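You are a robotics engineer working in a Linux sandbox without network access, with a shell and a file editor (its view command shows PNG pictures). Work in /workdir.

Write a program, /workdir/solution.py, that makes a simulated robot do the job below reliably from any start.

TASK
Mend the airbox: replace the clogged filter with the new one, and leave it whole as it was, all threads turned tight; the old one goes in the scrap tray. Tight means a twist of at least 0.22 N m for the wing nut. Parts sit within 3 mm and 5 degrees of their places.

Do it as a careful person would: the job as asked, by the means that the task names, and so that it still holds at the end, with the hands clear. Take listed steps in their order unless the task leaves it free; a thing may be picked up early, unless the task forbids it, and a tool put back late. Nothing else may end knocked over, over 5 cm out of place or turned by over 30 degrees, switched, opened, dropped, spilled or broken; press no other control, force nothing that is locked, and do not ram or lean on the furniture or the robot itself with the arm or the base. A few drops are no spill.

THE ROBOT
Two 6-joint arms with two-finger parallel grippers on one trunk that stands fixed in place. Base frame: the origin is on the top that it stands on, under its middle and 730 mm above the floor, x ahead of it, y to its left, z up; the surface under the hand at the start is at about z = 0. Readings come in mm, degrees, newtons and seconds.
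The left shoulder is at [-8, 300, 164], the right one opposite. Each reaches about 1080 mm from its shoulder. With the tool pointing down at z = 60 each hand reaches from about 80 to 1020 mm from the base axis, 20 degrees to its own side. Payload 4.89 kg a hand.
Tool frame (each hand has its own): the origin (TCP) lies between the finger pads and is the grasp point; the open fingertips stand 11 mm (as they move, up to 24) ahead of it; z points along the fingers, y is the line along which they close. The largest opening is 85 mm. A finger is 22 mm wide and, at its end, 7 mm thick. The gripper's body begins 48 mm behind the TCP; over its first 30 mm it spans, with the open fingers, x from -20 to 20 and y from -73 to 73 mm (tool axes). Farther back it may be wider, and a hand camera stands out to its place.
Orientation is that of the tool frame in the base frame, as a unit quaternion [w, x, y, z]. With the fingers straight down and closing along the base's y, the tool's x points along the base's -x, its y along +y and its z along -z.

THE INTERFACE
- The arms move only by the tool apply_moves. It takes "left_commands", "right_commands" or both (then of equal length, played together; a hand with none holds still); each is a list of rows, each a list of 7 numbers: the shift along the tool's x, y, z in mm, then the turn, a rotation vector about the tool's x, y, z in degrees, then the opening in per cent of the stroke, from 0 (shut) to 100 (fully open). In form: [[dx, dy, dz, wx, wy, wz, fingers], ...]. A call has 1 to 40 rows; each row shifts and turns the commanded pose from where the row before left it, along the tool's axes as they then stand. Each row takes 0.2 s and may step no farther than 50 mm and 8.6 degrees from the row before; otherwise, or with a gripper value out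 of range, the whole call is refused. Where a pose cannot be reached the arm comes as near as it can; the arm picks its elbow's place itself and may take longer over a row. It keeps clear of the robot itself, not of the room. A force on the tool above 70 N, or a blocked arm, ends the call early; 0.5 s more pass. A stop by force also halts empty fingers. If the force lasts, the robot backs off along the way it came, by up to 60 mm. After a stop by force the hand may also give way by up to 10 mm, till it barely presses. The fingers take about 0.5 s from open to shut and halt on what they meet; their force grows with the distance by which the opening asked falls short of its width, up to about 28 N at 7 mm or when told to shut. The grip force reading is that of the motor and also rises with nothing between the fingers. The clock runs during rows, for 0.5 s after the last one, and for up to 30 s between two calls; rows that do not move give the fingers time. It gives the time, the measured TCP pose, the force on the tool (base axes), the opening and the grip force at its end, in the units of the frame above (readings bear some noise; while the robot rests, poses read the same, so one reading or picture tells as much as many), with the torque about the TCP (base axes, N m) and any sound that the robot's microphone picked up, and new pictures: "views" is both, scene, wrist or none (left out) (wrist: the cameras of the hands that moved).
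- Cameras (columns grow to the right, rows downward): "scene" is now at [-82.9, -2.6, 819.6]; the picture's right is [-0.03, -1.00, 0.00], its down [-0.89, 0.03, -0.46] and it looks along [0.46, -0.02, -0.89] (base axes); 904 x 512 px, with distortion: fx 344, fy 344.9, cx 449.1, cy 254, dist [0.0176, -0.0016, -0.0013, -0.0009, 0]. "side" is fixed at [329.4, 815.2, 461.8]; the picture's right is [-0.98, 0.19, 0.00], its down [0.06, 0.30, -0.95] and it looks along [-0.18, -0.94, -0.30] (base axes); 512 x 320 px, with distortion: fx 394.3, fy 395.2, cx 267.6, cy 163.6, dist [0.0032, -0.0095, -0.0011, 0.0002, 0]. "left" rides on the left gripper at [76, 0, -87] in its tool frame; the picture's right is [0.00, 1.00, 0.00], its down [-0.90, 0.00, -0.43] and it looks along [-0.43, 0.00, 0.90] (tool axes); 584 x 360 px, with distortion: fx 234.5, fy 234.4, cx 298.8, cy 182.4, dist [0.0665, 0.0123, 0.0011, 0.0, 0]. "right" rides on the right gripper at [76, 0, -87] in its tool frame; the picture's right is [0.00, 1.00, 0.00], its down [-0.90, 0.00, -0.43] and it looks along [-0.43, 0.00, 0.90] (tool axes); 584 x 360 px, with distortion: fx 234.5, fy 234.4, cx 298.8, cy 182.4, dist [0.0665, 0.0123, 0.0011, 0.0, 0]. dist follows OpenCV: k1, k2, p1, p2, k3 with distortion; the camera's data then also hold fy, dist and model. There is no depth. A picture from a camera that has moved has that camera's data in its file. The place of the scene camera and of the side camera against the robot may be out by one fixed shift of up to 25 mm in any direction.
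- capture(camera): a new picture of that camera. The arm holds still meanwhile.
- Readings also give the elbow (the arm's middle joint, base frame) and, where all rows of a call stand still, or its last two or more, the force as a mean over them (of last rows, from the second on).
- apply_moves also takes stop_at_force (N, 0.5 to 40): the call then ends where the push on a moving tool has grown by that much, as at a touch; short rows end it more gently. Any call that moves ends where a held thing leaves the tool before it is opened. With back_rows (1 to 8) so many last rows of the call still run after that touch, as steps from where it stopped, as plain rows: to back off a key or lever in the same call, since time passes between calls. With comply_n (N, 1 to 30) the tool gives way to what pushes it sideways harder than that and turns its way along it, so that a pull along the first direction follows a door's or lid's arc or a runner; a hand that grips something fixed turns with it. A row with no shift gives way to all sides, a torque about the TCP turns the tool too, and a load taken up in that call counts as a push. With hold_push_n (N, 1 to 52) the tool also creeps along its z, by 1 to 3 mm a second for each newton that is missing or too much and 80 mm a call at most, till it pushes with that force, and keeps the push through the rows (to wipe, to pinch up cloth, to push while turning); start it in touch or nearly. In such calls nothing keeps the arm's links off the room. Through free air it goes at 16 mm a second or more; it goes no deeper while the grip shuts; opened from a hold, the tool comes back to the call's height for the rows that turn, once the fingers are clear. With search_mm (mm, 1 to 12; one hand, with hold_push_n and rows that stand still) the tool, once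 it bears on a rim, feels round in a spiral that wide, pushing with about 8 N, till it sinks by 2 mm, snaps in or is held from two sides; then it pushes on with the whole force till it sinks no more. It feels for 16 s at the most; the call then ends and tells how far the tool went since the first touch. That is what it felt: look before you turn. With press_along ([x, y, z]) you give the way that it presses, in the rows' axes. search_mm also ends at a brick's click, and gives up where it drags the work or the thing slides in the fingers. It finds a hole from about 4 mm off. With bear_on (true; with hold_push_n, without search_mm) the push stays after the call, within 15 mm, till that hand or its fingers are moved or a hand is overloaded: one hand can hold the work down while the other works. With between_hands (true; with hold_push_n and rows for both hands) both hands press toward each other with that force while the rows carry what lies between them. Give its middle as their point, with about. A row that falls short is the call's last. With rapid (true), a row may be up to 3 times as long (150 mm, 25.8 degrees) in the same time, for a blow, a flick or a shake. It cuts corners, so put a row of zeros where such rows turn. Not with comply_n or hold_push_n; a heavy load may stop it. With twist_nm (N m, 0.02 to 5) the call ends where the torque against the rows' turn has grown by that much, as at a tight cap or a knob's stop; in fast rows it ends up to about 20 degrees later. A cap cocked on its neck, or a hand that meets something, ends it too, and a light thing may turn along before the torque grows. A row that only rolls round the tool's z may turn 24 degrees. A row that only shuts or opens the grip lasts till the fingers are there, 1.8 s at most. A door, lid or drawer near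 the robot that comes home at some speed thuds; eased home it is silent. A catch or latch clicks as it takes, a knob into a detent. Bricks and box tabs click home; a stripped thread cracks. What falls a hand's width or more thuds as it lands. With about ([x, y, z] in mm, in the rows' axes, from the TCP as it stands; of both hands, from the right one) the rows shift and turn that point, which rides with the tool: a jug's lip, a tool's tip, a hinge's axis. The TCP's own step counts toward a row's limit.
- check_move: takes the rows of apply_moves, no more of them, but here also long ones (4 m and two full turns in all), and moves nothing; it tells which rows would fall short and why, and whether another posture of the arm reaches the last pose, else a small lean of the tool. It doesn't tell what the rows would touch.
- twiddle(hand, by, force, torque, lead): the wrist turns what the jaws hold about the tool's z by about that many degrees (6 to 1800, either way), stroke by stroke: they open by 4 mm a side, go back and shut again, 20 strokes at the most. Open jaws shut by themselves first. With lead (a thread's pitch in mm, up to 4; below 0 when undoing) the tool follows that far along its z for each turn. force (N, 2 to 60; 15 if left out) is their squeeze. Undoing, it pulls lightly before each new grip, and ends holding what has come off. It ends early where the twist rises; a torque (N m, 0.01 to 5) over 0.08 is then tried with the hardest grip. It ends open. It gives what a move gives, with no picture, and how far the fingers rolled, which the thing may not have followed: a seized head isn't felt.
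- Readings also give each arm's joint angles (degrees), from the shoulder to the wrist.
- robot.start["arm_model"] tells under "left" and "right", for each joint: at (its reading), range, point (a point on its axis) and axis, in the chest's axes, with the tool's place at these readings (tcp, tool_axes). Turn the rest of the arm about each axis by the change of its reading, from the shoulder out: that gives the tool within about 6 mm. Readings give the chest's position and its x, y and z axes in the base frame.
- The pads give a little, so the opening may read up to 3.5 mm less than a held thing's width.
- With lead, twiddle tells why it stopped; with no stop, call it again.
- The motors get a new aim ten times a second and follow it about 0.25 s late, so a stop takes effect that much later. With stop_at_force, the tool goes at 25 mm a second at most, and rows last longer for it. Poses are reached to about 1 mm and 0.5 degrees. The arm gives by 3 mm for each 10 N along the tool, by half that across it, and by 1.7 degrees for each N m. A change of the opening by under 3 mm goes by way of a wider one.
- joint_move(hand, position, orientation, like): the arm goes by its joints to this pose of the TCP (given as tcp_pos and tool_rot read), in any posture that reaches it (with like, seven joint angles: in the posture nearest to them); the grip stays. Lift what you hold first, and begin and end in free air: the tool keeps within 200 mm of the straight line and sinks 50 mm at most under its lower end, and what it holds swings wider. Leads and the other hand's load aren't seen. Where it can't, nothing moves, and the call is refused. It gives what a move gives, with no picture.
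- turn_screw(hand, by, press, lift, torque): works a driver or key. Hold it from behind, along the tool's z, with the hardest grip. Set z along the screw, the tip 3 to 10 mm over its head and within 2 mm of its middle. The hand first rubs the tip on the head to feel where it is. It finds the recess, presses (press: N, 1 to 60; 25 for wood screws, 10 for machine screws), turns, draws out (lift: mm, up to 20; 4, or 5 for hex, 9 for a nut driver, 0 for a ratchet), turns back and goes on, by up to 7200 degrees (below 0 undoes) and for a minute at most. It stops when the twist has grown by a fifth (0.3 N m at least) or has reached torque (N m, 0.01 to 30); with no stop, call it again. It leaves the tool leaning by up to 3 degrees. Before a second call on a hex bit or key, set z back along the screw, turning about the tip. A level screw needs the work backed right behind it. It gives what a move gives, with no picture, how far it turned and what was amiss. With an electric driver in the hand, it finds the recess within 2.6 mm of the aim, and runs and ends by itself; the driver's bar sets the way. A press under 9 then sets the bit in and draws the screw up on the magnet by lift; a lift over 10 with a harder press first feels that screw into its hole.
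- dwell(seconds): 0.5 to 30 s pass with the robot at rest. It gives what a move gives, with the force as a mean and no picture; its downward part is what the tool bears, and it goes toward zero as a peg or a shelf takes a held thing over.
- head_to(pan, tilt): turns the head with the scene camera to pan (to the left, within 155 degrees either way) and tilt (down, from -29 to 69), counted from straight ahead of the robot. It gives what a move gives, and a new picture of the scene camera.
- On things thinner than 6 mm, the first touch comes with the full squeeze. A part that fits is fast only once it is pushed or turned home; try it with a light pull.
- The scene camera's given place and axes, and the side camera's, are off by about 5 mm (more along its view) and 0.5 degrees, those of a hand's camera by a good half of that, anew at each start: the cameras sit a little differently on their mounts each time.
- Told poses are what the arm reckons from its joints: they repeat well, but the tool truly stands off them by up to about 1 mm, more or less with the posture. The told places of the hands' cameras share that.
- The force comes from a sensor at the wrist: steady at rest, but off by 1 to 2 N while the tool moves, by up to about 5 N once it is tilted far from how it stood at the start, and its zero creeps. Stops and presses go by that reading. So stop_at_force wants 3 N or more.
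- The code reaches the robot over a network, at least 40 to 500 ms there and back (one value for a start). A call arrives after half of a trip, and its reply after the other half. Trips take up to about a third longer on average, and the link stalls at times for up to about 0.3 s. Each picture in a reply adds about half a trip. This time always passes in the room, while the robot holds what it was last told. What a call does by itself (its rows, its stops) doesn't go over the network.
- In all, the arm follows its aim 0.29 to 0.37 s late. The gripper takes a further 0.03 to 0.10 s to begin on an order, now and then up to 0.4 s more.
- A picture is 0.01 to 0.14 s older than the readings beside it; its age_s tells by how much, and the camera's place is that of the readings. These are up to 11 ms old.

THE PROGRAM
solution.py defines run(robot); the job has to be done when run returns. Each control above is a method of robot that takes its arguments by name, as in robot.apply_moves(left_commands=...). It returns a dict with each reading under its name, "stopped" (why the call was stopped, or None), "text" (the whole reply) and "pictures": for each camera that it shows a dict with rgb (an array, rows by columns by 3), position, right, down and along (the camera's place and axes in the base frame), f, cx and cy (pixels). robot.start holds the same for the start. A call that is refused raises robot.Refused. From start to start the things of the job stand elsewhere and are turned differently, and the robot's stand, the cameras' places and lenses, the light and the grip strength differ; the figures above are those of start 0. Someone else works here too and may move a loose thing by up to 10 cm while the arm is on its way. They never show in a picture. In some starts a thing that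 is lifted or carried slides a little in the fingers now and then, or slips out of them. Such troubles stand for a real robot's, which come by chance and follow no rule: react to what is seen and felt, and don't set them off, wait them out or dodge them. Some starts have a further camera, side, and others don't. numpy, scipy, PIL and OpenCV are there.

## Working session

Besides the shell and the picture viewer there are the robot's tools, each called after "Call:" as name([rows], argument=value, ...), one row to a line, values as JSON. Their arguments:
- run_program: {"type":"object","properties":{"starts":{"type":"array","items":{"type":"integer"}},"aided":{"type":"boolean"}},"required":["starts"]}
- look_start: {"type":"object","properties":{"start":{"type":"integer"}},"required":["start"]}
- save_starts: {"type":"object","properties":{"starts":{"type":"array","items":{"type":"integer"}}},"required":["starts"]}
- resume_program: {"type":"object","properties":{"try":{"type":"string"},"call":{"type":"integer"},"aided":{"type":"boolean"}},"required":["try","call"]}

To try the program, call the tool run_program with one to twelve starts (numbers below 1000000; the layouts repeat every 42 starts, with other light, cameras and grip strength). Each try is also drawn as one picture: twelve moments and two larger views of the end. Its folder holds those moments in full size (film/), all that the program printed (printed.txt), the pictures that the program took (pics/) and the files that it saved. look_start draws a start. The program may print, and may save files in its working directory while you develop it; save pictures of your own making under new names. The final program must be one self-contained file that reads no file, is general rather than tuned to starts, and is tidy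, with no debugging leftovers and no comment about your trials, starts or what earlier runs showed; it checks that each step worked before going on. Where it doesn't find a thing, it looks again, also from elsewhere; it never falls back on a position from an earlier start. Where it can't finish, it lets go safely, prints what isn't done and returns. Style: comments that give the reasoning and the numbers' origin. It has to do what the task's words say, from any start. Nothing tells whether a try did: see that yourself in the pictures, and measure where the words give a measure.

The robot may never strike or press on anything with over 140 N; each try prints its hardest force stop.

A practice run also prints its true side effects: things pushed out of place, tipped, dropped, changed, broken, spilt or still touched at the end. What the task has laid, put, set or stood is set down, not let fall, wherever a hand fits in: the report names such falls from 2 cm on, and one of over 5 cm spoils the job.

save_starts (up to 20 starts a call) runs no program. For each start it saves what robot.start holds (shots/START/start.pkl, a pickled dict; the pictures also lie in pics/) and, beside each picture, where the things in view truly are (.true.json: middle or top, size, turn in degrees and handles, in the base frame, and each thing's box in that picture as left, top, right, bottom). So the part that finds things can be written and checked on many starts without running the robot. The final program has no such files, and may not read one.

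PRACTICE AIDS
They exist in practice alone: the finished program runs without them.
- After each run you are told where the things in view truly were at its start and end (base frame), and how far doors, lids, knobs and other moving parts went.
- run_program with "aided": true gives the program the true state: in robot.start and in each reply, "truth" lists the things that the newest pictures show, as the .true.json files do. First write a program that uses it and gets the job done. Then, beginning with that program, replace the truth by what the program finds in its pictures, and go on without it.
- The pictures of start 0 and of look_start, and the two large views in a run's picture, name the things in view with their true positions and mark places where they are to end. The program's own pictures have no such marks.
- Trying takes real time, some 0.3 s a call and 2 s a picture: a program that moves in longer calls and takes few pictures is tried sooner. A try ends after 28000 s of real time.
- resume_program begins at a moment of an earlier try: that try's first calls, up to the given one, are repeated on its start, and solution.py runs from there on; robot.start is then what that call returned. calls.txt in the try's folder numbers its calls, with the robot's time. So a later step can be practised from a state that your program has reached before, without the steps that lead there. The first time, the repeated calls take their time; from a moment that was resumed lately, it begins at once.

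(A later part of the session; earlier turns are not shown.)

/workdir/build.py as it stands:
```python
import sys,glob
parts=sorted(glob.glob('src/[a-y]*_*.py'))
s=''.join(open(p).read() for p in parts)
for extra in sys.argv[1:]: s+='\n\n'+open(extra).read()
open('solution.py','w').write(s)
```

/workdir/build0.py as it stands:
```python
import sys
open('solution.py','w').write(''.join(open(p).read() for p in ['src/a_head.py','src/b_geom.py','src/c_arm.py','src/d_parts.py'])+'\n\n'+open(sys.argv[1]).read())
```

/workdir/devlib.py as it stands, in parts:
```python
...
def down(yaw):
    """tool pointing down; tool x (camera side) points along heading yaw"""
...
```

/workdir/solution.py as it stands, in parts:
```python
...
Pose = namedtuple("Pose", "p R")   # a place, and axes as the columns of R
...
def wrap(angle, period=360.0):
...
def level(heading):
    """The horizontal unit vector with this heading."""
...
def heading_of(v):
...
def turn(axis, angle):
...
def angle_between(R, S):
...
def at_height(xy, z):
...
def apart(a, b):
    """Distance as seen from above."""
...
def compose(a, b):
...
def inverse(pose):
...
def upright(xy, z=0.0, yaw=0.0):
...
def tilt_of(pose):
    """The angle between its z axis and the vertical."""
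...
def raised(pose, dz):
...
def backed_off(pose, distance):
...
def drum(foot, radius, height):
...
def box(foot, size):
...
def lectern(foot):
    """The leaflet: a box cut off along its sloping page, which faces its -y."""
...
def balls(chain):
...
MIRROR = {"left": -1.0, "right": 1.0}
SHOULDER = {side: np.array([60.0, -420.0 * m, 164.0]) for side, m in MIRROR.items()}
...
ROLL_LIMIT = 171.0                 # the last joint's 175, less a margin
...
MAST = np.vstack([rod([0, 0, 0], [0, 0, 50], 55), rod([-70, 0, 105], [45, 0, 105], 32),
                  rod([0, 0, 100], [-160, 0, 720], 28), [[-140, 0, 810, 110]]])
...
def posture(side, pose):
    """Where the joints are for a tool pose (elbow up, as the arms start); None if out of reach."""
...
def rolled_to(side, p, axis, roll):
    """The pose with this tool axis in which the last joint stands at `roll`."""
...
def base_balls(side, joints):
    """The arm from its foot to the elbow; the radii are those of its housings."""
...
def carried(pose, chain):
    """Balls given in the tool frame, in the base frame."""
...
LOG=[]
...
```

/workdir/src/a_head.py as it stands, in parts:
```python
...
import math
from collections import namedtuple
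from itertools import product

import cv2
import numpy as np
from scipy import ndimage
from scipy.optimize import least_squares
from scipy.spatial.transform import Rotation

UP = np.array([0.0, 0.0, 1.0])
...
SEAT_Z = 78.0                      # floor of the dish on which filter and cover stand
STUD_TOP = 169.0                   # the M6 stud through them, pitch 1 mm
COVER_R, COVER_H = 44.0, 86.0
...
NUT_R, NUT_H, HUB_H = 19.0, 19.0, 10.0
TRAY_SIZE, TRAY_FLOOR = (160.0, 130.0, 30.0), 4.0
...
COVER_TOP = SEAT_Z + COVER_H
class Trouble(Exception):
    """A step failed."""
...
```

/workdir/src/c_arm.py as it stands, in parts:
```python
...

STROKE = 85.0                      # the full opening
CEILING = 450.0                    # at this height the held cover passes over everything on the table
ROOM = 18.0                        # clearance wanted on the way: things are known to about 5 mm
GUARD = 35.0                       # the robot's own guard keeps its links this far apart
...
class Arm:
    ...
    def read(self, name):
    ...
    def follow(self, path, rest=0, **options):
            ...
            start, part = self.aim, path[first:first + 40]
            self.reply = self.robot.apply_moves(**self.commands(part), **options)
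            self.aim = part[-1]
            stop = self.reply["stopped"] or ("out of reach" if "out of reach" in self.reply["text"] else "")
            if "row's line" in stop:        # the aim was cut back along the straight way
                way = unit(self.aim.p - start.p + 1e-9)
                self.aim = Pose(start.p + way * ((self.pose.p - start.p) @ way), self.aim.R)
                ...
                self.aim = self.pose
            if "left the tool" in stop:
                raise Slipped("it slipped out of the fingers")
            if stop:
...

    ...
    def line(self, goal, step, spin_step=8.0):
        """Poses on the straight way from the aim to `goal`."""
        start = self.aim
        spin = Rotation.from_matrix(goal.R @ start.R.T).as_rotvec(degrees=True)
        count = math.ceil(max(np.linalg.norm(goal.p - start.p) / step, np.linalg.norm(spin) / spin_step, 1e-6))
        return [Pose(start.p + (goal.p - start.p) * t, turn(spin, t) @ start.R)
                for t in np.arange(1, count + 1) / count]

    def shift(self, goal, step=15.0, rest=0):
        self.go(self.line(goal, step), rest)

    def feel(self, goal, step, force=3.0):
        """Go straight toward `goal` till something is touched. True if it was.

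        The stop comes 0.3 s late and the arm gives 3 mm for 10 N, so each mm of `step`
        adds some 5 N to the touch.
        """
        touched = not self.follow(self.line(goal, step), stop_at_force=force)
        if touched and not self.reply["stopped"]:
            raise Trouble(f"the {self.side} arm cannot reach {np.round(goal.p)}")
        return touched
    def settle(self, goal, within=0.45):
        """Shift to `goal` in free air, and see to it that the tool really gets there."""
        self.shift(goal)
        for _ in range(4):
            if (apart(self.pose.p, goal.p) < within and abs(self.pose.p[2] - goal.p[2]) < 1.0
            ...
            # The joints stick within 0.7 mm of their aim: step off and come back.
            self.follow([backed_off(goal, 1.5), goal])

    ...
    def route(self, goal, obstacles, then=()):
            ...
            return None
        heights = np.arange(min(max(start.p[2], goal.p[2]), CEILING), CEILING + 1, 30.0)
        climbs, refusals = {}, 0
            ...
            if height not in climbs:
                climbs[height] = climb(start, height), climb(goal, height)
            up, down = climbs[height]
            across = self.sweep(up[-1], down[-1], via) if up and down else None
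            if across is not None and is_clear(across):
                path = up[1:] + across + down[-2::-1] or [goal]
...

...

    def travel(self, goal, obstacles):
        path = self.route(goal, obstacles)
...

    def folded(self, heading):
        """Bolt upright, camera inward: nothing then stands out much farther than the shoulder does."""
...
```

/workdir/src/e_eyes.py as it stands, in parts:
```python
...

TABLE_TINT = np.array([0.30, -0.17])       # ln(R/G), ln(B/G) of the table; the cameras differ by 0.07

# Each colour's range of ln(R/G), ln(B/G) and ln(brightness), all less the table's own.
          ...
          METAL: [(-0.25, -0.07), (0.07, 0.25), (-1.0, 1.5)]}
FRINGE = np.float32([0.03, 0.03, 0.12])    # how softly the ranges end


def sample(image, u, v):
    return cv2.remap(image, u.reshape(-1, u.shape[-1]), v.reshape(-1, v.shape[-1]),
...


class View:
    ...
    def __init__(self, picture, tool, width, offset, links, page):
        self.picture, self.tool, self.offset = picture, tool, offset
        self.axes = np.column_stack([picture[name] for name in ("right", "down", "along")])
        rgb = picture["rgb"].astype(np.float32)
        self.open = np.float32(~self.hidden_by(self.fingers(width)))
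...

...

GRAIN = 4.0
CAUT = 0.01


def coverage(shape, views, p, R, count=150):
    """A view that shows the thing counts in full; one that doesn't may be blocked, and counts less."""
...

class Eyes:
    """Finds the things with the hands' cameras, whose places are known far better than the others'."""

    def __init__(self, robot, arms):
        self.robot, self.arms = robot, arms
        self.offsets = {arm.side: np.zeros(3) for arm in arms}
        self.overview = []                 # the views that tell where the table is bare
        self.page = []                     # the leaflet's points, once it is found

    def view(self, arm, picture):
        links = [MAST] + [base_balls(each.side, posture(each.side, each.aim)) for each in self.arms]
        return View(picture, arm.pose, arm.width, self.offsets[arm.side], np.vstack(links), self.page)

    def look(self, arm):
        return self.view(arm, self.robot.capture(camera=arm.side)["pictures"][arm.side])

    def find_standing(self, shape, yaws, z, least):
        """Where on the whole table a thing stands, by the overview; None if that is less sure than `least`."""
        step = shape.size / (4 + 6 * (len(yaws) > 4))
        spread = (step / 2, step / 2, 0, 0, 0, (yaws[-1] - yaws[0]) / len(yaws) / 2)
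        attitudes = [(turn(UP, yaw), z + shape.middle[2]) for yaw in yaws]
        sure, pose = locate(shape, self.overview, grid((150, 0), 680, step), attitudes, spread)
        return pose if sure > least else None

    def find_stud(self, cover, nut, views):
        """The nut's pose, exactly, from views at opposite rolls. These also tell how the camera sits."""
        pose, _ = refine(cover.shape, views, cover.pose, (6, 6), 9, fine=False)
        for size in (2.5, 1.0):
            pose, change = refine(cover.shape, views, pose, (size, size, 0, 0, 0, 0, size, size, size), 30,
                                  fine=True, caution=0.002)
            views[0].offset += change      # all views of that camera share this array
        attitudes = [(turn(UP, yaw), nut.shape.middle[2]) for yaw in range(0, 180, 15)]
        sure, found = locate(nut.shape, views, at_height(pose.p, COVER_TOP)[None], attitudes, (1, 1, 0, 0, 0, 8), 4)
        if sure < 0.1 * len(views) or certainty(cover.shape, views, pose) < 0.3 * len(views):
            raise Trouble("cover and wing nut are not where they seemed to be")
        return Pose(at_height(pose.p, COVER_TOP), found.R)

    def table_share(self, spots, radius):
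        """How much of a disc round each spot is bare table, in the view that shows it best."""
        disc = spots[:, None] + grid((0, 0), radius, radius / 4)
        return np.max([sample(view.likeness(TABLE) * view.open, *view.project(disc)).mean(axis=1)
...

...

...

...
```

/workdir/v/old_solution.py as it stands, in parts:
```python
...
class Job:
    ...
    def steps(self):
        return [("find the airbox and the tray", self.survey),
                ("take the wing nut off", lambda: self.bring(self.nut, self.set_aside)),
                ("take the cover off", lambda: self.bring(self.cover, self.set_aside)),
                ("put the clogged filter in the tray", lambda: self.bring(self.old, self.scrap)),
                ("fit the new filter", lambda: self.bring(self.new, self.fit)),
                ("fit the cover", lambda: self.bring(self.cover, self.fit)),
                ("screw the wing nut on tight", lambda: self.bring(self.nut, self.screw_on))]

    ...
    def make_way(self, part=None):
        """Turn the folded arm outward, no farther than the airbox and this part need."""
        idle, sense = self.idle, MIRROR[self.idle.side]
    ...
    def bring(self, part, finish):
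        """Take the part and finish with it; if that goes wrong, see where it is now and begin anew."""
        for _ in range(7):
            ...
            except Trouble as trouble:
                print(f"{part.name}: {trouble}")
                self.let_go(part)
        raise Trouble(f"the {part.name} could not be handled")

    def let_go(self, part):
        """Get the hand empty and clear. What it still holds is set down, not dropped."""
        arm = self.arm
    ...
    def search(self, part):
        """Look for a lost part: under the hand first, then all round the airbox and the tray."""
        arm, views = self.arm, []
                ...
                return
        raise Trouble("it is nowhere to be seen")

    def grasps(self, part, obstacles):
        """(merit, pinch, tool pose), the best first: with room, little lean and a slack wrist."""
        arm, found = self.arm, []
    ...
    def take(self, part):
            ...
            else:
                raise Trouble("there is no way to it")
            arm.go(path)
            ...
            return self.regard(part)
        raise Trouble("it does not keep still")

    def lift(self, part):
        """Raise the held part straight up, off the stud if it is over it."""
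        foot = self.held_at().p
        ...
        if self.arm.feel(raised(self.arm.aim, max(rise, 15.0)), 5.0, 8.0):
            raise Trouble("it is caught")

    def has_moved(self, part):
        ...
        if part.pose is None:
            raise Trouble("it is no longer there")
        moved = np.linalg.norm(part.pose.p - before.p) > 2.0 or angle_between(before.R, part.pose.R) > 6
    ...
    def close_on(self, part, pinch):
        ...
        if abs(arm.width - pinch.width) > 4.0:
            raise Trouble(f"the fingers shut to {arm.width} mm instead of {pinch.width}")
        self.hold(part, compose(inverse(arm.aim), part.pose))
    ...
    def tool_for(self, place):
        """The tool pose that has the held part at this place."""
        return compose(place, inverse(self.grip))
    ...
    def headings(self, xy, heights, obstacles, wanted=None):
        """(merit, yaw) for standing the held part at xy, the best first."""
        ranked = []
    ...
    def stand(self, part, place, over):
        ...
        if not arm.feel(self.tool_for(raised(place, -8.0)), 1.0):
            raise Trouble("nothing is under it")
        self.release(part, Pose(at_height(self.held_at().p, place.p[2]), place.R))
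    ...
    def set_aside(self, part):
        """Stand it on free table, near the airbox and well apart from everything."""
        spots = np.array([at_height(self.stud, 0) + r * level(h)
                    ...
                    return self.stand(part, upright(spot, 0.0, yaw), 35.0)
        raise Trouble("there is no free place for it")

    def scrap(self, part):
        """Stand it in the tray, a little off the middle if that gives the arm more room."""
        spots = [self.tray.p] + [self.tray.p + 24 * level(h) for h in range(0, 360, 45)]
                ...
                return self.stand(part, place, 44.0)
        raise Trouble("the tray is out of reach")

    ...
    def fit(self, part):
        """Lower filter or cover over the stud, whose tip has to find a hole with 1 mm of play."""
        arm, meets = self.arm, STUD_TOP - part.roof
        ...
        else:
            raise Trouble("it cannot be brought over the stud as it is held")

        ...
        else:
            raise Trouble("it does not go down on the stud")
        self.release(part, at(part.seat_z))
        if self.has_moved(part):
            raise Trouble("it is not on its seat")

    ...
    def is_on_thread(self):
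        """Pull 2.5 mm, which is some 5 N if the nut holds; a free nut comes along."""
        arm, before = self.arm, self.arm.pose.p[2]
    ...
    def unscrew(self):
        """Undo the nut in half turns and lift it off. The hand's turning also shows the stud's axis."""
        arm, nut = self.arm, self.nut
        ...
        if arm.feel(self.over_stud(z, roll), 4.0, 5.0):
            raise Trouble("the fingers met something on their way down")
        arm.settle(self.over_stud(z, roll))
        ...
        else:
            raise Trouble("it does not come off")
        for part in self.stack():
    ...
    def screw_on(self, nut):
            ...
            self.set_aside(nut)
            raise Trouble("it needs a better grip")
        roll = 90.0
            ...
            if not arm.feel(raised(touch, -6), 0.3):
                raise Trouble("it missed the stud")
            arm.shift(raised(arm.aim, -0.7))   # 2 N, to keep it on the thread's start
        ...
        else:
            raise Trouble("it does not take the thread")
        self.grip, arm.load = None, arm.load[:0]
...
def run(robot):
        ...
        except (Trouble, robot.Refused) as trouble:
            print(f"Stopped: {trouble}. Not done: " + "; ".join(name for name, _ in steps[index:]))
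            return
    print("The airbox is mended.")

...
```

```bash
cd /workdir && cp src/f_job.py v/f_job_v1.py && python3 - <<'E'
p='src/e_eyes.py';s=open(p).read()
s=s.replace('''TABLE_TINT = np.array([0.30, -0.17])       # ln(R/G), ln(B/G) of the table; the cameras differ by 0.07
''','''TABLE_TINT = np.array([0.30, -0.17])       # ln(R/G), ln(B/G) of the table, give or take a cast of 0.07
''')
s=s.replace('''FRINGE = np.float32([0.03, 0.03, 0.12])    # how softly the ranges end
''','''FRINGE = np.float32([0.03, 0.03, 0.12])    # how softly the ranges end
GRAIN = 4.0                                # the squared slope that a picture's noise alone gives
''')
s=s.replace('''GRAIN = 4.0
CAUT = 0.01


''','')
s=s.replace('''        self.axes = np.column_stack([picture[name] for name in ("right", "down", "along")])
''','''        self.axes = camera_pose(picture).R
''')
s=s.replace('''def sample(image''','''def camera_pose(picture):
    return Pose(np.array(picture["position"]), np.column_stack([picture[name] for name in ("right", "down", "along")]))


def sample(image''')
s=s[:s.index("class Eyes:")]+'''class Eyes:
    """Finds the things with the hands' cameras, whose places are known far better than the others'."""

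    def __init__(self, robot, arms):
        self.robot, self.arms = robot, arms
        pictures = robot.start["pictures"]
        self.mounts = {arm.side: compose(inverse(camera_pose(pictures[arm.side])), arm.pose) for arm in arms}
        self.offsets = {arm.side: np.zeros(3) for arm in arms}
        self.page = []                     # the leaflet's points, once it is found
        self.overview = [self.view(arm, pictures[arm.side]) for arm in arms]     # the views of the whole table

    def view(self, arm, picture):
        """The tool's pose is taken from the camera's: the arm may have crept since its last reading."""
        links = [MAST] + [base_balls(each.side, posture(each.side, each.aim)) for each in self.arms]
        tool = compose(camera_pose(picture), self.mounts[arm.side])
        return View(picture, tool, arm.width, self.offsets[arm.side], np.vstack(links), self.page)

    def look(self, arm):
        return self.view(arm, self.robot.capture(camera=arm.side)["pictures"][arm.side])

    def find_standing(self, shape, z, least, yaws=(0,)):
        """Where on the whole table a thing stands, by the overview; None if that is less sure than `least`."""
        step = min(shape.size / 5, 40)
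        spread = (step / 2, step / 2, 0, 0, 0, (yaws[-1] - yaws[0]) / len(yaws) / 2)
        attitudes = [(turn(UP, yaw), z + shape.middle[2]) for yaw in yaws]
        sure, pose = locate(shape, self.overview, grid((150, 0), 680, step), attitudes, spread)
        return pose if sure > least else None

    def find_leaflet(self):
        """None if it does not show well, which it does from anywhere before the robot."""
        shape = leaflet_shape()
        pose = self.find_standing(shape, 0.0, 1.4, range(0, 360, 20))
        if pose:
            self.page = [pose.p + (shape.middle + 1.03 * (shape.edges - shape.middle)) @ pose.R.T]
        return pose

    def find_stud(self, cover, nut, views):
        """The nut's pose, exactly, from views at opposite rolls. These also tell how the camera sits."""
        pose, _ = refine(cover.shape, views, cover.pose, (6, 6), 9, fine=False)
        for size in (2.5, 1.0):
            pose, change = refine(cover.shape, views, pose, (size, size, 0, 0, 0, 0, size, size, size), 30,
                                  fine=True, caution=0.002)
            views[0].offset += change      # all views of that camera share this array
        attitudes = [(turn(UP, yaw), nut.shape.middle[2]) for yaw in range(0, 180, 15)]
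        sure, found = locate(nut.shape, views, at_height(pose.p, COVER_TOP)[None], attitudes, (1, 1, 0, 0, 0, 8), 4)
        if sure < 0.1 * len(views) or certainty(cover.shape, views, pose) < 0.3 * len(views):
            raise Trouble("cover and wing nut are not where they seemed to be")
        return Pose(at_height(pose.p, COVER_TOP), found.R)

    def table_share(self, spots, radius):
        """How much of a disc round each spot is bare table, in the view that shows it best."""
        disc = spots[:, None] + grid((0, 0), radius, radius / 4)
        return np.max([sample(view.likeness(TABLE) * view.open, *view.project(disc)).mean(axis=1)
                       for view in self.overview], axis=0)

    def find_fallen(self, part, views, places, stud):
        """(certainty, pose) of a part that rests on the table at one of these places, or on the airbox."""
        shape, step = part.shape, part.shape.size / 6
        attitudes = [(R, -((shape.edges - shape.middle) @ R[2]).min()) for R in part.attitudes]
        found = [locate(shape, views, places, attitudes, (step / 2, step / 2, 0, 0, 0, 8), 10)]
        if min(apart(place, stud) for place in places) < 2 * step:
            perches = np.vstack([grid(stud, 16, 4) + z * UP for z in np.arange(part.seat_z, STUD_TOP + 5, 4.0)])
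            found.append(locate(shape, views, perches, [(R, z) for R, z in attitudes if R[2, 2] > 0.9],
                                (2, 2, 2, 3, 3, 8)))
        _, pose = max(found, key=lambda item: item[0])
        for size in (2.0, 1.0):            # it may be propped up on something
            spread = np.repeat([size, math.degrees(2 * size / shape.size)], 3)
            pose, _ = refine(shape, views, pose, spread, 24, fine=True, caution=0.004)
        return certainty(shape, views, pose), pose

    def find_again(self, part, view, on_stud):
        """(certainty, pose) of a part that may sit higher on the stud, or have been pushed along the table."""
        shape, before = part.shape, part.pose
        middle, step = before.p + before.R @ shape.middle, shape.size / 8
        turns = range(0, 360, 20) if METAL in shape.colours or tilt_of(before) > 8 else [0]
        spread = (1, 1, 8) if on_stud else (step / 2, step / 2, 0, 0, 0, 8 * (len(turns) > 1))
        pose, _ = refine(shape, [view], before, np.multiply(spread, 0.6), 24, fine=True, caution=0.002)
        found = [(certainty(shape, [view], pose) + 0.1, pose)]     # a tie goes to the old place
        if not on_stud:                    # it is pushed by 100 mm at most
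            found.append(locate(shape, [view], grid(middle, 110, step),
                                [(turn(UP, yaw) @ before.R, middle[2]) for yaw in turns], spread, 8))
        return max(found, key=lambda item: item[0])

    def in_hand(self, part, view, grip):
        """(certainty, grip) of a held part: it can slide and swivel along the pads, but not across."""
        tool, found = view.tool, []
        for slide in (0.0, 6.0, 14.0, -8.0):
            pose = raised(compose(tool, grip), -slide)
            pose, _ = refine(part.shape, [view], pose, (1.2, 0.6, 3, 0, 3), 39, fine=True,
                             frame=backed_off(tool, -12), caution=0.01)
            seen = compose(inverse(tool), pose)
            found.append((certainty(part.shape, [view], pose) - 0.004 * abs(slide), Pose(seen.p * [1, 0, 1], seen.R)))
        return max(found, key=lambda item: item[0])
'''
open(p,'w').write(s)

p='src/c_arm.py';s=open(p).read()
old=s[s.index("        start = self.aim\n        # A tight start"):s.index("        heights = np.arange(min(max(start.p[2]")]
new='''        start = self.aim
        # A tight start or goal may be as tight on the way from or to it, but nothing more.
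        rooms = [min(ROOM, self.clearance(end, obstacles) - 2) for end in (start, goal)]
        if rooms[1] < 0:
            return None

        def is_clear(path, room):
            return all(self.clearance(pose, obstacles) >= room for pose in path)

        def climb(end, room, height):
            """From one end to the crossing height, after a step aside if something hangs over it."""
            for aside in ASIDE:
                foot, top = Pose(end.p + aside, end.R), Pose(at_height(end.p + aside, max(end.p[2], height)), end.R)
                path = [end] + self.sweep(end, foot) + self.sweep(foot, top)
                if is_clear(path, room):
                    return path
            return None
'''
s=s.replace(old,new)
s=s.replace("climb(start, height), climb(goal, height)","climb(start, rooms[0], height), climb(goal, rooms[1], height)")
s=s.replace("if across is not None and is_clear(across):","if across is not None and is_clear(across, max(min(rooms), 0)):")
s=s.replace('''            if "left the tool" in stop:
''','''            if "left the tool" in stop or len(self.load) and self.width < EMPTY:
''')
s=s.replace('''STROKE = 85.0                      # the full opening
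''','''STROKE = 85.0                      # the full opening
EMPTY = 1.5                        # the fingers shut farther than this on nothing; a wing is 3.5 thick
''')
s=s.replace("        self.shift(goal)\n        for _ in range(4):","        self.shift(goal, rest=1)\n        for _ in range(4):")
s=s.replace("self.follow([backed_off(goal, 1.5), goal])","self.follow([backed_off(goal, 1.5), goal], rest=1)")
open(p,'w').write(s)
E
cat > src/f_job.py <<'E'


# ---------------------------------------------------------------------------- the job

HOVER = 55.0                       # from this far back the hand looks at a part before it takes it
OVER_STUD = STUD_TOP + 22          # a part may hang 12 mm lower than it did and still pass over it
SEEN = 0.3                         # the least certainty of one close view: a good one gives 0.5 to 1.2
TIGHT = 0.42                       # N m: about twice the 0.22 asked, as the reading is good to 0.05


class Job:
    def __init__(self, robot):
        self.arms = [Arm(robot, side) for side in MIRROR]
        self.arm = self.idle = None
        self.eyes = Eyes(robot, self.arms)
        self.parts = self.nut, self.cover, self.old, self.new = new_parts()
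        self.stud = self.tray = self.leaflet = None
        self.grip = None           # the held part's pose in the tool frame
        self.cover_yaw = 0.0

    def steps(self):
        return [("find the airbox and the tray", self.survey),
                ("take the wing nut off", lambda: self.bring(self.nut, self.set_aside)),
                ("take the cover off", lambda: self.bring(self.cover, self.set_aside)),
                ("put the clogged filter in the tray", lambda: self.bring(self.old, self.scrap)),
                ("fit the new filter", lambda: self.bring(self.new, self.fit)),
                ("fit the cover", lambda: self.bring(self.cover, self.fit)),
                ("screw the wing nut on tight", lambda: self.bring(self.nut, self.screw_on))]

    # ---- the room

    def obstacles(self, *without):
        found = [balls(MAST), self.idle.as_obstacle()]
        if "airbox" not in without:        # bracket, dish and stud; the bracket gets room all round
            found += [drum(upright(self.stud), *size) for size in ((78, 72), (48, 84), (3, STUD_TOP))]
        found += [part.obstacle() for part in self.parts if part.pose and part not in without]
        if "tray" not in without:
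            found.append(box(self.tray, TRAY_SIZE))
        if self.leaflet:
            found.append(lectern(self.leaflet))
        return found

    def on_stud(self, part):
        return apart(part.pose.p, self.stud) < 12 and part.pose.p[2] > part.seat_z - 6

    def stack(self):
        return [part for part in self.parts if part.pose and self.on_stud(part)]

    def over_stud(self, z, roll):
        return rolled_to(self.arm.side, at_height(self.stud, z), -UP, roll)

    def survey(self):
        """Both hands look round from over the table; then one arm makes way and the other finds the stud."""
        eyes = self.eyes
        for x, rolls in ((340, (-100, 80)), (280, (160, -20)), (440, (-100, 80))):
            for arm in sorted(self.arms, key=lambda arm: abs(arm.aim.p[1])):
                others = [balls(MAST)] + [other.as_obstacle() for other in self.arms if other is not arm]
                m = MIRROR[arm.side]
                for roll in rolls:
                    arm.travel(rolled_to(arm.side, np.array([x, -230 * m, 480]), -UP, roll * m), others)
                    eyes.overview.append(eyes.look(arm))
            airbox = eyes.find_standing(self.cover.shape, SEAT_Z, 0.5)
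            self.tray = eyes.find_standing(tray_shape(), 0.0, 1.0, range(0, 180, 45))
            if airbox and self.tray:
                break
        else:
            raise Trouble("they are nowhere to be seen")
        self.stud, self.leaflet = airbox.p, eyes.find_leaflet()
        self.stack_up(0.0)
        self.arm, self.idle = self.arms if self.tray.p[1] > self.stud[1] else self.arms[::-1]
        heading = posture(self.idle.side, self.idle.aim).heading
        self.idle.travel(self.idle.folded(heading), [balls(MAST), self.arm.as_obstacle()])
        self.make_way()
        views = self.look_twice(self.stud, 300) + self.look_twice(self.stud, 215)
        nut = eyes.find_stud(self.cover, self.nut, views)
        self.stud, self.cover_yaw = nut.p, heading_of(nut.R[:, 0])
        self.stack_up(self.cover_yaw)
        eyes.overview += views
        self.leaflet = self.leaflet or eyes.find_leaflet()
        self.new.pose = eyes.find_standing(self.new.shape, 0.0, 0.5)

    def stack_up(self, yaw):
        for part in (self.nut, self.cover, self.old):
            part.pose = upright(self.stud, part.seat_z, yaw)

    def make_way(self, part=None):
        """Turn the folded arm outward, no farther than the airbox and this part need."""
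        idle, sense = self.idle, MIRROR[self.idle.side]
        start = posture(idle.side, idle.aim).heading
        airbox = [drum(upright(self.stud), 135, 330), drum(upright(self.stud), 85, 600)]

        def merit(heading):
            room = idle.clearance(idle.folded(heading), airbox, 0.0) - 4
            if part:
                room = min([room] + [m for m, *_ in self.grasps(part, [idle.as_obstacle(idle.folded(heading))])[:1]])
            return min(room, ROOM + 6) - 0.02 * abs(heading - start)
        best = max([start, *(sense * np.arange(0, -151, -15.0))], key=merit)
        if best != start:
            idle.follow([idle.folded(h) for h in np.linspace(start, best, int(abs(best - start) / 6) + 2)[1:]])

    # ---- looking for a part

    def look_twice(self, xy, height):
        """Two views from over a place, at opposite rolls and as low as there is room for; or none."""
        arm, obstacles = self.arm, self.obstacles()
        arm.opening = STROKE
        for z, roll in product(np.arange(height, CEILING, 40), (90, 45, 135, 10)):
            poses = [rolled_to(arm.side, at_height(xy, z), -UP, r)
                     for r in sorted((roll, roll - 180), key=lambda r: abs(r - arm.roll))]
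            if min(arm.clearance(pose, obstacles) for pose in poses) > ROOM / 2:
                views = [self.eyes.look(arm) for pose in poses if arm.try_travel(pose, obstacles)]
                if len(views) == 2:
                    return views
        return []

    def look_closely(self, part, pose):
        """Check a part's rough pose from near by, and keep the exact one. True if it is there."""
        middle = pose.p + pose.R @ part.shape.middle
        part.pose = pose
        views, part.pose = self.look_twice(middle, middle[2] + part.radius + 60), None
        if not views:
            return False
        sure, pose = self.eyes.find_fallen(part, views, grid(middle, part.radius, part.radius / 4), self.stud)
        if sure < 2 * SEEN:
            return False
        if part is not self.nut:
            pose = squared_up(pose, self.cover_yaw)
        if tilt_of(pose) < 10:             # then it stands, and most likely on the stud or on the table
            middle, z = pose.p + pose.R @ part.shape.middle, pose.p[2]
            threaded = apart(middle, self.stud) < 5 and z > part.seat_z - 6
            pose = upright(self.stud if threaded else middle, z * (z > 2.5), heading_of(pose.R[:, 0]))
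        part.pose = pose
        return True

    def search(self, part):
        """Look for a lost part: under the hand first, then all round the airbox and the tray."""
        ring = [self.stud + r * level(h) for r, step in ((150, 90), (330, 45)) for h in range(0, 360, step)]
        refuted = []
        for station in [self.arm.aim.p, self.tray.p, *(spot for spot in ring if spot[0] > 0)]:
            views = self.look_twice(station, 250)
            for _ in range(2 if views else 0):
                places = grid(station, 200, part.shape.size / 6)
                for wrong in refuted:
                    places = places[np.hypot(*(places - wrong)[:, :2].T) > part.radius]
                sure, pose = self.eyes.find_fallen(part, views, places, self.stud)
                if sure < 0.7 * SEEN:
                    break
                if self.look_closely(part, pose):
                    return
                refuted.append(pose.p + pose.R @ part.shape.middle)
        raise Trouble("it is nowhere to be seen")

    def has_moved(self, part):
        """Look whether the part is where it is thought to be."""
        before, on_stud = part.pose, self.on_stud(part)
        sure, pose = self.eyes.find_again(part, self.eyes.look(self.arm), on_stud)
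        if sure < SEEN:
            raise Trouble("it is no longer there")
        shift = pose.p - before.p + (pose.R - before.R) @ part.shape.middle
        swing = angle_between(pose.R, before.R)
        # One view places a part to 1.5 mm, but the nut, or a height on the stud, only to 3.5 mm.
        if np.linalg.norm(shift) < (3.5 if on_stud or part is self.nut else 2.0) and swing < 8:
            return False
        part.pose = pose
        if part is self.nut and not self.look_closely(part, pose):
            raise Trouble("it is no longer there")
        return True

    # ---- taking and carrying

    def bring(self, part, finish):
        """Take the part and finish with it; if that goes wrong, see where it is now and begin anew."""
        for _ in range(8):
            if part.pose is None:
                self.search(part)
            try:
                self.take(part)
                return finish(part)
            except Trouble as trouble:
                print(f"{part.name}: {trouble}")
                self.let_go(part)
        raise Trouble(f"the {part.name} could not be handled")

    def let_go(self, part):
        """Get the hand empty and clear. What it still holds is set down, not dropped."""
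        arm = self.arm
        if self.grip and arm.width > EMPTY:
            with suppress(Trouble):
                self.lift(part)
                return self.set_aside(part)
        if self.grip and arm.width > EMPTY:
            with suppress(Trouble):
                arm.feel(raised(arm.aim, -arm.aim.p[2]), 2.0)
        self.hold(part, None)
        arm.set_fingers(min(STROKE, arm.width + 22))
        if arm.aim.p[2] < 230:
            arm.follow(arm.line(backed_off(arm.aim, HOVER), 5.0), stop_at_force=8.0)

    def grasps(self, part, obstacles):
        """(merit, pinch, tool pose), the best first: with room, little lean and a slack wrist."""
        arm, found = self.arm, []
        leans = (0, 12, -12, 24, -24) if tilt_of(part.pose) < 8 else (0, 12, -12, 24, -24, 32, -45, -60)
        for pinch in part.pinches:
            for yaw in pinch.yaws:
                for lean in leans:
                    tool = compose(part.pose, pinch_pose(pinch, yaw, lean))
                    joints = posture(arm.side, tool)
                    slant = 180 - tilt_of(tool)
                    if joints and slant < 63 and abs(tool.R[2, 1]) < 0.3 + 0.4 * (part.pose.p[2] > 50):
                        cost = 0.02 * abs(joints.roll) + 0.15 * (abs(lean) + slant) + 20 * part.pinches.index(pinch)
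                        found.append((cost, pinch, tool))
        ranked = []
        for cost, pinch, tool in sorted(found, key=lambda item: item[0]):
            if sum(merit > ROOM + 8 - cost for merit, *_ in ranked) >= 4:
                break
            room = min(arm.clearance(backed_off(tool, d), obstacles, pinch.width + 24) for d in (0, HOVER))
            ranked.append((min(room, ROOM + 8) - cost - 100 * (room < 0), pinch, tool))
        return sorted(ranked, key=lambda item: -item[0])

    def take(self, part):
        if part is self.nut and self.on_stud(part) and tilt_of(part.pose) < 10:
            return self.unscrew()
        arm = self.arm
        for _ in range(8):
            self.make_way(part)
            stack = self.stack() if self.on_stud(part) else []
            for merit, pinch, tool in self.grasps(part, self.obstacles(part, *stack))[:8]:
                arm.opening = min(STROKE, pinch.width + 24)
                if merit > -100 and arm.try_travel(backed_off(tool, HOVER), self.obstacles(), [tool, raised(tool, 40)]):
                    break
            else:
                raise Trouble("there is no way to it")
            if not stack and self.has_moved(part):
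                continue
            arm.settle(backed_off(tool, 32))
            if arm.feel(tool, 4.0, 5.0):
                raise Trouble("the fingers met something on their way down")
            if not stack and self.has_moved(part):
                arm.shift(backed_off(arm.aim, HOVER))
                continue
            arm.settle(tool)
            self.close_on(part, pinch)
            self.lift(part)
            return self.regard(part)
        raise Trouble("it does not keep still")

    def close_on(self, part, pinch):
        arm = self.arm
        place = compose(inverse(arm.pose), part.pose).p * [1, 0, 1]     # the pads centre it between them
        grip = Pose(place, arm.aim.R.T @ part.pose.R)
        arm.set_fingers(0.0)
        if abs(arm.width - pinch.width) > 4.0:
            raise Trouble(f"the fingers shut to {arm.width} mm instead of {pinch.width}")
        if self.on_stud(part):             # aim where the stud has drawn the hand, so that it does not bind
            arm.shift(Pose(at_height(arm.pose.p, arm.aim.p[2]), arm.aim.R))
        self.hold(part, grip)

    def hold(self, part, grip):
        """Note how the part is held, or with None that it is not."""
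        self.grip, part.pose = grip, None
        self.arm.load = carried(grip, part.outline()) if grip else np.zeros((0, 4))

    def lift(self, part):
        """Raise the held part straight up, off the stud if it is over it."""
        foot = self.held_at().p
        rise = (OVER_STUD if apart(foot, self.stud) < part.radius + 10 else 40) - foot[2]
        if self.arm.feel(raised(self.arm.aim, max(rise, 15.0)), 5.0, 8.0):
            raise Trouble("it is caught")

    def regard(self, part):
        """See how the part sits in the fingers: it may slide at any time. They hide most of the nut."""
        if part is not self.nut:
            sure, grip = self.eyes.in_hand(part, self.eyes.look(self.arm), self.grip)
            if sure > SEEN:
                self.hold(part, grip)

    def tool_for(self, place):
        """The tool pose that has the held part at this place."""
        return compose(place, inverse(self.grip))

    def held_at(self):
        return compose(self.arm.pose, self.grip)

    def headings(self, xy, heights, obstacles, wanted=None):
        """(merit, yaw) for standing the held part at xy, the best first."""
        ranked = []
        for yaw in np.arange(0, 360, 30) + (wanted or 0):
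            tools = [self.tool_for(upright(xy, z, yaw)) for z in heights]
            room = min(self.arm.clearance(tool, obstacles, self.arm.width + 22) for tool in tools)
            if room > 0:
                turning = abs(posture(self.arm.side, tools[0]).roll - self.arm.roll)
                ranked.append((min(room, ROOM + 8) - 0.02 * turning + 10 * (yaw == wanted), yaw))
        return sorted(ranked, reverse=True)

    def carry(self, part, place, over):
        """Carry the held part to `over` mm above a place. False if there is no way there and down.

        It could drop, so it is high only next to the airbox, and is turned while it is low.
        """
        arm, goal = self.arm, raised(place, over)
        low, high = sorted((self.held_at(), goal), key=lambda pose: pose.p[2])
        if high.p[2] - low.p[2] > 100:
            share = 140 / max(apart(low.p, high.p), 140)
            via = self.tool_for(Pose(at_height(high.p + share * (low.p - high.p), low.p[2] + 12), high.R))
            if arm.clearance(via, self.obstacles()) > ROOM and arm.try_travel(via, self.obstacles()):
                self.regard(part)
        return arm.try_travel(self.tool_for(goal), self.obstacles(), [self.tool_for(raised(place, -10.0))])

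    # ---- putting down

    def stand(self, part, place):
        """Set the held part down at `place`, over which it hangs."""
        arm = self.arm
        self.regard(part)
        arm.shift(self.tool_for(raised(place, 18.0)))
        if not arm.feel(self.tool_for(raised(place, -8.0)), 1.0):
            raise Trouble("nothing is under it")
        self.release(part, Pose(at_height(self.held_at().p, place.p[2]), place.R))

    def release(self, part, pose):
        arm = self.arm
        self.hold(part, None)
        part.pose = pose
        arm.set_fingers(min(STROKE, arm.width + 22))
        arm.shift(backed_off(arm.aim, HOVER))

    def set_aside(self, part):
        """Stand it on free table, near the airbox and well apart from everything."""
        spots = np.array([at_height(self.stud, 0) + r * level(h)
                          for r in range(150, 311, 20) for h in range(0, 360, 10)])
        spots = spots[spots[:, 0] > 90]        # behind the shoulders the cameras have seen little
        plate, feet = drum(upright(self.stud), 110, 8), [drum(upright(foot), 170, 200) for foot in SHOULDER.values()]
        free = np.min([obstacle(spots + 10 * UP) for obstacle in [*self.obstacles(), plate, *feet]], axis=0)
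        merit = np.minimum(free - part.radius, 60) - 0.1 * np.linalg.norm(spots - at_height(self.stud, 0), axis=1)
        merit += 100 * self.eyes.table_share(spots, part.radius + 45)
        if part is self.nut and self.on_stud(self.cover) and self.old in self.stack():
            merit -= 50 * (np.linalg.norm(spots - spots[merit.argmax()], axis=1) < 130)    # kept for the cover
        for spot in spots[np.argsort(-merit)[:60]]:
            for room, yaw in self.headings(spot, (0, 45), self.obstacles())[:1]:
                if room > ROOM and self.carry(part, upright(spot, 0.0, yaw), 35.0):
                    self.stand(part, upright(spot, 0.0, yaw))
                    return self.has_moved(part)
        raise Trouble("there is no free place for it")

    def scrap(self, part):
        """Stand it in the tray, a little off the middle if that gives the arm more room."""
        spots = [self.tray.p] + [self.tray.p + 24 * level(h) for h in range(0, 360, 45)]
        options = [(merit - 0.1 * apart(spot, self.tray.p), upright(spot, TRAY_FLOOR, yaw)) for spot in spots
                   for merit, yaw in self.headings(spot, (TRAY_FLOOR, 50), self.obstacles("tray"))[:2]]
        for _, place in sorted(options, key=lambda option: -option[0]):
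            if self.carry(part, place, 44.0):
                self.stand(part, place)
                if self.has_moved(part) and apart(part.pose.p, self.tray.p) > 35:
                    raise Trouble("it is not in the tray")
                return
        raise Trouble("the tray is out of reach")

    # ---- the stud

    def fit(self, part):
        """Lower filter or cover over the stud, whose tip has to find a hole with 1 mm of play."""
        arm, meets = self.arm, STUD_TOP - part.roof
        if self.grip.R[2, 2] > -0.87:          # held more than 30 degrees askew
            raise Trouble("it needs a better grip")
        options = self.headings(self.stud, (part.seat_z, OVER_STUD), self.obstacles("airbox", *self.stack()),
                                self.cover_yaw if part is self.cover else None)
        for _, yaw in options:
            if self.carry(part, upright(self.stud, part.seat_z, yaw), OVER_STUD - part.seat_z):
                break
        else:
            raise Trouble("it cannot be brought over the stud as it is held")

        def at(z):
            return self.tool_for(upright(self.stud, z, yaw))
        for _ in range(4):
            blocked = arm.feel(at(meets + 14), 4.0, 4.0)
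            self.regard(part)
            arm.settle(at(self.held_at().p[2] + 10 if blocked else meets + 8))
            if blocked:
                continue
            if arm.feel(at(meets - 5), 0.5):
                arm.follow([], rest=10, hold_push_n=4, search_mm=4, press_along=(-UP @ arm.aim.R).tolist())
            else:
                arm.feel(at(part.seat_z - 8), 1.2)
            self.regard(part)
            if self.held_at().p[2] < part.seat_z + 5:
                break
        else:
            raise Trouble("it does not go down on the stud")
        self.release(part, upright(self.stud, part.seat_z, yaw))
        if self.has_moved(part):
            raise Trouble("it is not on its seat")

    def shut_on_hub(self):
        arm, width = self.arm, self.nut.pinches[0].width
        arm.set_fingers(0.0)
        if abs(arm.width - width) > 2.5:
            raise Trouble(f"the fingers shut to {arm.width} mm instead of {width}")

    def grip_anew(self, z, roll):
        """Swing the open fingers back round the nut and shut them again."""
        arm = self.arm
        arm.set_fingers(AROUND_WINGS)
        arm.spin(roll - arm.roll)
        arm.settle(self.over_stud(z, roll))
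        self.shut_on_hub()

    def is_on_thread(self):
        """Pull 2.5 mm, which is some 5 N if the nut holds; a free nut comes along."""
        arm, before = self.arm, self.arm.pose.p[2]
        arm.shift(raised(arm.aim, 2.5), rest=3)
        held = arm.pose.p[2] - before < 0.9
        if held:
            arm.shift(raised(arm.aim, -2.0))
        return held

    def unscrew(self):
        """Undo the nut in half turns and lift it off. The hand's turning also shows the stud's axis."""
        arm, nut = self.arm, self.nut
        pinch = pinch_pose(nut.pinches[0], 0, 0)
        z = min(max(nut.pose.p[2], COVER_TOP), STUD_TOP) + pinch.p[2]
        roll = wrap(posture(arm.side, compose(nut.pose, pinch)).roll + 80, 180) - 80
        arm.opening = AROUND_WINGS
        arm.travel(self.over_stud(z + 30, roll), self.obstacles())
        arm.settle(self.over_stud(z + 25, roll))
        if arm.feel(self.over_stud(z, roll), 4.0, 5.0):
            raise Trouble("the fingers met something on their way down")
        arm.settle(self.over_stud(z, roll))
        self.shut_on_hub()
        middles = []
        for stroke in range(16):           # the stud stands out by 5 turns
            start = arm.pose.p
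            arm.spin(90 - arm.roll, rest=3)
            if stroke:
                middles.append((start + arm.pose.p) / 2)
                self.stud = np.mean(middles[-5:], axis=0)
            if not self.is_on_thread():
                arm.spin(75, rise=1.5)     # the thread's last turn still hooks it till then
                if not arm.feel(raised(arm.aim, 10), 1.0, 4.0):
                    break
                arm.spin(-75)
            z = min(z + PITCH / 2, STUD_TOP + pinch.p[2])
            self.grip_anew(z, -90)
        else:
            raise Trouble("it does not come off")
        for part in self.stack():
            part.pose = Pose(at_height(self.stud, part.pose.p[2]), part.pose.R)
        self.hold(nut, inverse(pinch))
        arm.shift(raised(arm.aim, 16))

    def screw_on(self, nut):
        """Start the nut on the thread, run it down in half turns and tighten it."""
        arm, hub = self.arm, nut.pinches[0]
        reach = pinch_pose(hub, 0, 0).p[2]

        def at(z, astray=0.0):
            """The hand upright and wound up for a stroke, with the nut's foot on the stud's axis."""
            over = self.over_stud(z, 90)
            return Pose(over.p - over.R @ (self.grip.p + [astray, 0, 0]), over.R)
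        if self.grip.R[2, 2] > -0.99 or abs(arm.width - hub.width) > 2.5:
            raise Trouble("it needs a better grip")
        if not self.carry(nut, compose(at(STUD_TOP), self.grip), 28.0):
            raise Trouble("it cannot be brought over the stud")
        # The stud draws it in from 1.5 mm off. Along the pads it may have slid farther than that.
        for astray in (0.0, 1.8, -1.8):
            arm.spin(90 - arm.roll)
            if abs(arm.width - hub.width) > 2.5:
                raise Trouble("it needs a better grip")
            arm.settle(at(STUD_TOP + 8, astray))
            if not arm.feel(at(STUD_TOP - 6, astray), 0.3):
                raise Trouble("it missed the stud")
            arm.shift(raised(arm.aim, -0.7))   # 2 N, to keep it on the thread's start
            arm.spin(-180, rest=3)
            if self.is_on_thread():
                break
            arm.shift(raised(arm.aim, 6))
        else:
            raise Trouble("it does not take the thread")
        self.hold(nut, None)
        for stroke in range(1, 16):
            self.grip_anew(max(STUD_TOP - PITCH / 2 * (stroke + 1), COVER_TOP) + reach, 90)
            slack = arm.twist
            if not arm.spin(-180, step=15, twist_nm=0.12):
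                break
        if stroke < 7:                         # of the 9 that bring it down on the cover
            raise Trouble("it binds before it is down")
        # The twist rises by 0.016 N m a degree.
        while arm.twist - slack < TIGHT and arm.roll > 6 - ROLL_LIMIT:
            arm.spin(-5, rest=3)
        if arm.twist - slack < TIGHT:
            raise Trouble("it does not get tight")
        arm.set_fingers(AROUND_WINGS)
        arm.shift(raised(arm.aim, 100))
        nut.pose = upright(self.stud, nut.seat_z)


def run(robot):
    job = Job(robot)
    steps = job.steps()
    for index, (_, step) in enumerate(steps):
        try:
            step()
        except Trouble as trouble:
            print(f"Stopped: {trouble}. Not done: " + "; ".join(name for name, _ in steps[index:]))
            return
    print("The airbox is mended.")
E
python3 - <<'E'
p='/workdir/src/a_head.py';s=open(p).read()
s=s.replace("from collections import namedtuple\n","from collections import namedtuple\nfrom contextlib import suppress\n")
s=s.replace("from scipy import ndimage\nfrom scipy.optimize import least_squares\n","")
s=s.replace("STUD_TOP = 169.0                   # the M6 stud through them, pitch 1 mm","STUD_TOP, PITCH = 169.0, 1.0       # the M6 stud through them")
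open(p,'w').write(s)
p='/workdir/src/f_job.py';s=open(p).read()
s=s.replace("SEEN = 0.3 ","AROUND_WINGS = 2 * NUT_R + 9        # the opening at which the fingers can swing round the nut\nSEEN = 0.3 ")
open(p,'w').write(s)
p='/workdir/src/c_arm.py';s=open(p).read()
old=s[s.index("    def travel(self"):s.index("    def folded")]
new='''    def try_travel(self, goal, obstacles, then=()):
        path = self.route(goal, obstacles, then)
        if path:
            self.go(path)
        return bool(path)

    def travel(self, goal, obstacles):
        if not self.try_travel(goal, obstacles):
            raise Trouble(f"the {self.side} arm has no free way to {np.round(goal.p)}")

'''
s=s.replace(old,new)
s=s.replace('''            self.reply = self.robot.apply_moves(**self.commands(part), **options)
''','''            try:
                self.reply = self.robot.apply_moves(**self.commands(part), **options)
            except self.robot.Refused as refusal:
                raise Trouble(f"the robot refused a move: {refusal}") from refusal
''')
open(p,'w').write(s)
E
cat > dev.py <<'E'
import pickle,builtins,sys,functools,traceback
np.set_printoptions(precision=1,suppress=True,linewidth=200)
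OUT=open('out.txt','w');LOG=[];JOB=[None]
def print(*a):
    builtins.print(*a,file=OUT,flush=True)
    if not str(a[0]).startswith('  '): builtins.print(*a)
def _f(x):
    if isinstance(x,Pose): return f"{np.round(x.p,1)}/y{heading_of(x.R[:,0]):.0f}/t{tilt_of(x):.0f}"
    if isinstance(x,Part): return x.name
    if isinstance(x,(float,np.floating)): return f"{x:.2f}"
    if isinstance(x,tuple): return '('+', '.join(_f(y) for y in x)+')'
    if isinstance(x,(list,View,Shape,range)) or callable(x): return '.'
    if isinstance(x,np.ndarray) and x.size>3: return '.'
    return str(x)
def _trace(cls,*names):
    for name in names:
        def make(fn,name):
            def w(self,*a,**k):
                r='RAISED'
                try: r=fn(self,*a,**k);return r
                finally:
                    j=JOB[0];arm=j and (j.arm or j.arms[0])
                    print('  ',arm and arm.reply['t'],f'#{len(LOG)-1}',name,*[_f(x) for x in a],'->',_f(r),'' if cls is Eyes or not arm else f"@{_f(arm.pose)} w{arm.width} r{arm.roll:.0f} F{arm.force} T{arm.twist}")
            return w
        setattr(cls,name,make(getattr(cls,name),name))
_view=Eyes.view
def view(self,arm,picture):
    v=_view(self,arm,picture);f=sys._getframe(1)
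    tags=[]
    while f and f.f_code.co_name!='run':
        n=f.f_code.co_name
        if n[0] not in '<_' and n not in('w','look','bring'): tags.append(n+(' '+f.f_locals['part'].name if isinstance(f.f_locals.get('part'),Part) else ''))
        f=f.f_back
    links=np.vstack([MAST]+[base_balls(e.side,posture(e.side,e.aim)) for e in self.arms])
    LOG.append(('/'.join(tags[:3]) or 'start',dict(pictures={arm.side:picture},truth=TRUTH[0]),dict(side=arm.side,p=v.tool.p,R=v.tool.R,w=arm.width,t=arm.reply['t'],links=links,page=self.page,offset=v.offset)))
    return v
Eyes.view=view;TRUTH=[None]
_trace(Eyes,'find_standing','find_stud','find_fallen','find_again','in_hand')
_trace(Job,'take','close_on','lift','carry','stand','look_closely','is_on_thread','let_go','screw_on','fit','search','make_way')
_follow=Arm.follow
def follow(self,path,rest=0,**o):
    try: return _follow(self,path,rest,**o)
    finally:
        if 'search_mm' in o: print('   SPIRAL',self.reply['text'][:300].replace('\n',' | '))
        elif self.reply.get('stopped') or 'sound' in self.reply['text']: print('   stop',self.reply['t'],_f(self.pose),(self.reply['stopped'] or '')[:90],[l for l in self.reply['text'].split('\n') if 'sound' in l])
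Arm.follow=follow
_init=Job.__init__
def init(self,robot): _init(self,robot);JOB[0]=self
Job.__init__=init
run_job=run
class Spy:
    def __init__(s,r): s.r=r
    def __getattr__(s,k): return getattr(s.r,k)
    def capture(s,**k): r=s.r.capture(**k);TRUTH[0]=r.get('truth');return r
def run(robot):
    try: run_job(Spy(robot))
    except SystemExit: pass
    except Exception: print(traceback.format_exc())
    finally:
        if JOB[0]: print('   offsets',JOB[0].eyes.offsets,'stud',JOB[0].stud)
        pickle.dump(LOG,open('log.pkl','wb'))
E
python3 build.py dev.py && python3 -m pyflakes solution.py 2>/dev/null | head; python3 -c "import ast;ast.parse(open('solution.py').read())"; df -h /workdir | tail -1; du -sh runs
```

```text
/dev/vda        252G  3.6G   78G   5% /
2.0G	runs
```

Call:
run_program(starts=[1,3,17], aided=true)

```text
start 1: the program ran to its end; ended at 55 s after 27 calls; force stops 0; side effects: none; picture: runs/032_start1/film.png
truly, at the start (base frame, mm): new filter middle [152.0, -265.0, 33.0], turned -145.0 degrees; airbox cover middle [130.0, -100.0, 121.0], turned -90.0 degrees; wing nut middle [130.0, -100.0, 174.0], turned -90.0 degrees; scrap tray top [140.0, 230.0, 4.0], turned -90.0 degrees; leaflet middle [386.0, -161.0, 133.0], turned -83.0 degrees
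truly, at the end (base frame, mm): new filter middle [152.0, -265.0, 33.0], turned -145.0 degrees; airbox cover middle [130.0, -100.0, 121.0], turned -90.0 degrees; wing nut middle [130.0, -100.0, 174.0], turned -90.0 degrees; scrap tray top [140.0, 230.0, 4.0], turned -90.0 degrees; leaflet middle [386.0, -161.0, 133.0], turned -83.0 degrees; scrap tray middle [140.0, 230.0, 15.0], turned -90.0 degrees
Stopped: cover and wing nut are not where they seemed to be. Not done: find the airbox and the tray; take the wing nut off; take the cover off; put the clogged filter in the tray; fit the new filter; fit the cover; screw the wing nut on tight

start 3: the program ran to its end; ended at 680 s after 368 calls; force stops 0; side effects: none; picture: runs/032_start3/film.png
truly, at the start (base frame, mm): new filter middle [275.0, 251.0, 33.0], turned 131.0 degrees; airbox cover middle [170.0, 100.0, 121.0], turned 90.0 degrees; wing nut middle [170.0, 100.0, 174.0], turned 90.0 degrees; scrap tray top [160.0, -230.0, 4.0], turned 90.0 degrees
truly, at the end (base frame, mm): new filter middle [170.0, 100.0, 111.0], turned 131.0 degrees; airbox cover middle [170.0, 99.0, 121.0], turned 89.0 degrees; wing nut middle [170.0, 100.0, 173.0], turned 41.0 degrees; clogged filter middle [161.0, -225.0, 37.0], turned 1.0 degrees; scrap tray top [160.0, -230.0, 4.0], turned 90.0 degrees; leaflet middle [-180.0, 146.0, 133.0], turned 93.0 degrees; scrap tray middle [160.0, -230.0, 15.0], turned 90.0 degrees
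The airbox is mended.

start 17: the program ran to its end; ended at 741 s after 403 calls; force stops 0; side effects: none; picture: runs/032_start17/film.png
truly, at the start (base frame, mm): new filter middle [381.0, 193.0, 33.0], turned 7.0 degrees; airbox cover middle [370.0, 0.0, 121.0], turned 90.0 degrees; wing nut middle [370.0, 0.0, 174.0], turned 90.0 degrees; scrap tray top [360.0, -330.0, 4.0], turned 90.0 degrees; scrap tray middle [360.0, -330.0, 15.0], turned 90.0 degrees; leaflet middle [171.0, 83.0, 133.0], turned 87.0 degrees
truly, at the end (base frame, mm): new filter middle [370.0, 1.0, 111.0], turned 6.0 degrees; airbox cover middle [370.0, 0.0, 121.0], turned 90.0 degrees; wing nut middle [370.0, 0.0, 173.0], turned 9.0 degrees; clogged filter middle [360.0, -324.0, 37.0], turned 31.0 degrees; scrap tray top [360.0, -330.0, 4.0], turned 90.0 degrees; leaflet middle [171.0, 83.0, 133.0], turned 87.0 degrees; scrap tray middle [360.0, -330.0, 15.0], turned 90.0 degrees
The airbox is mended.
```

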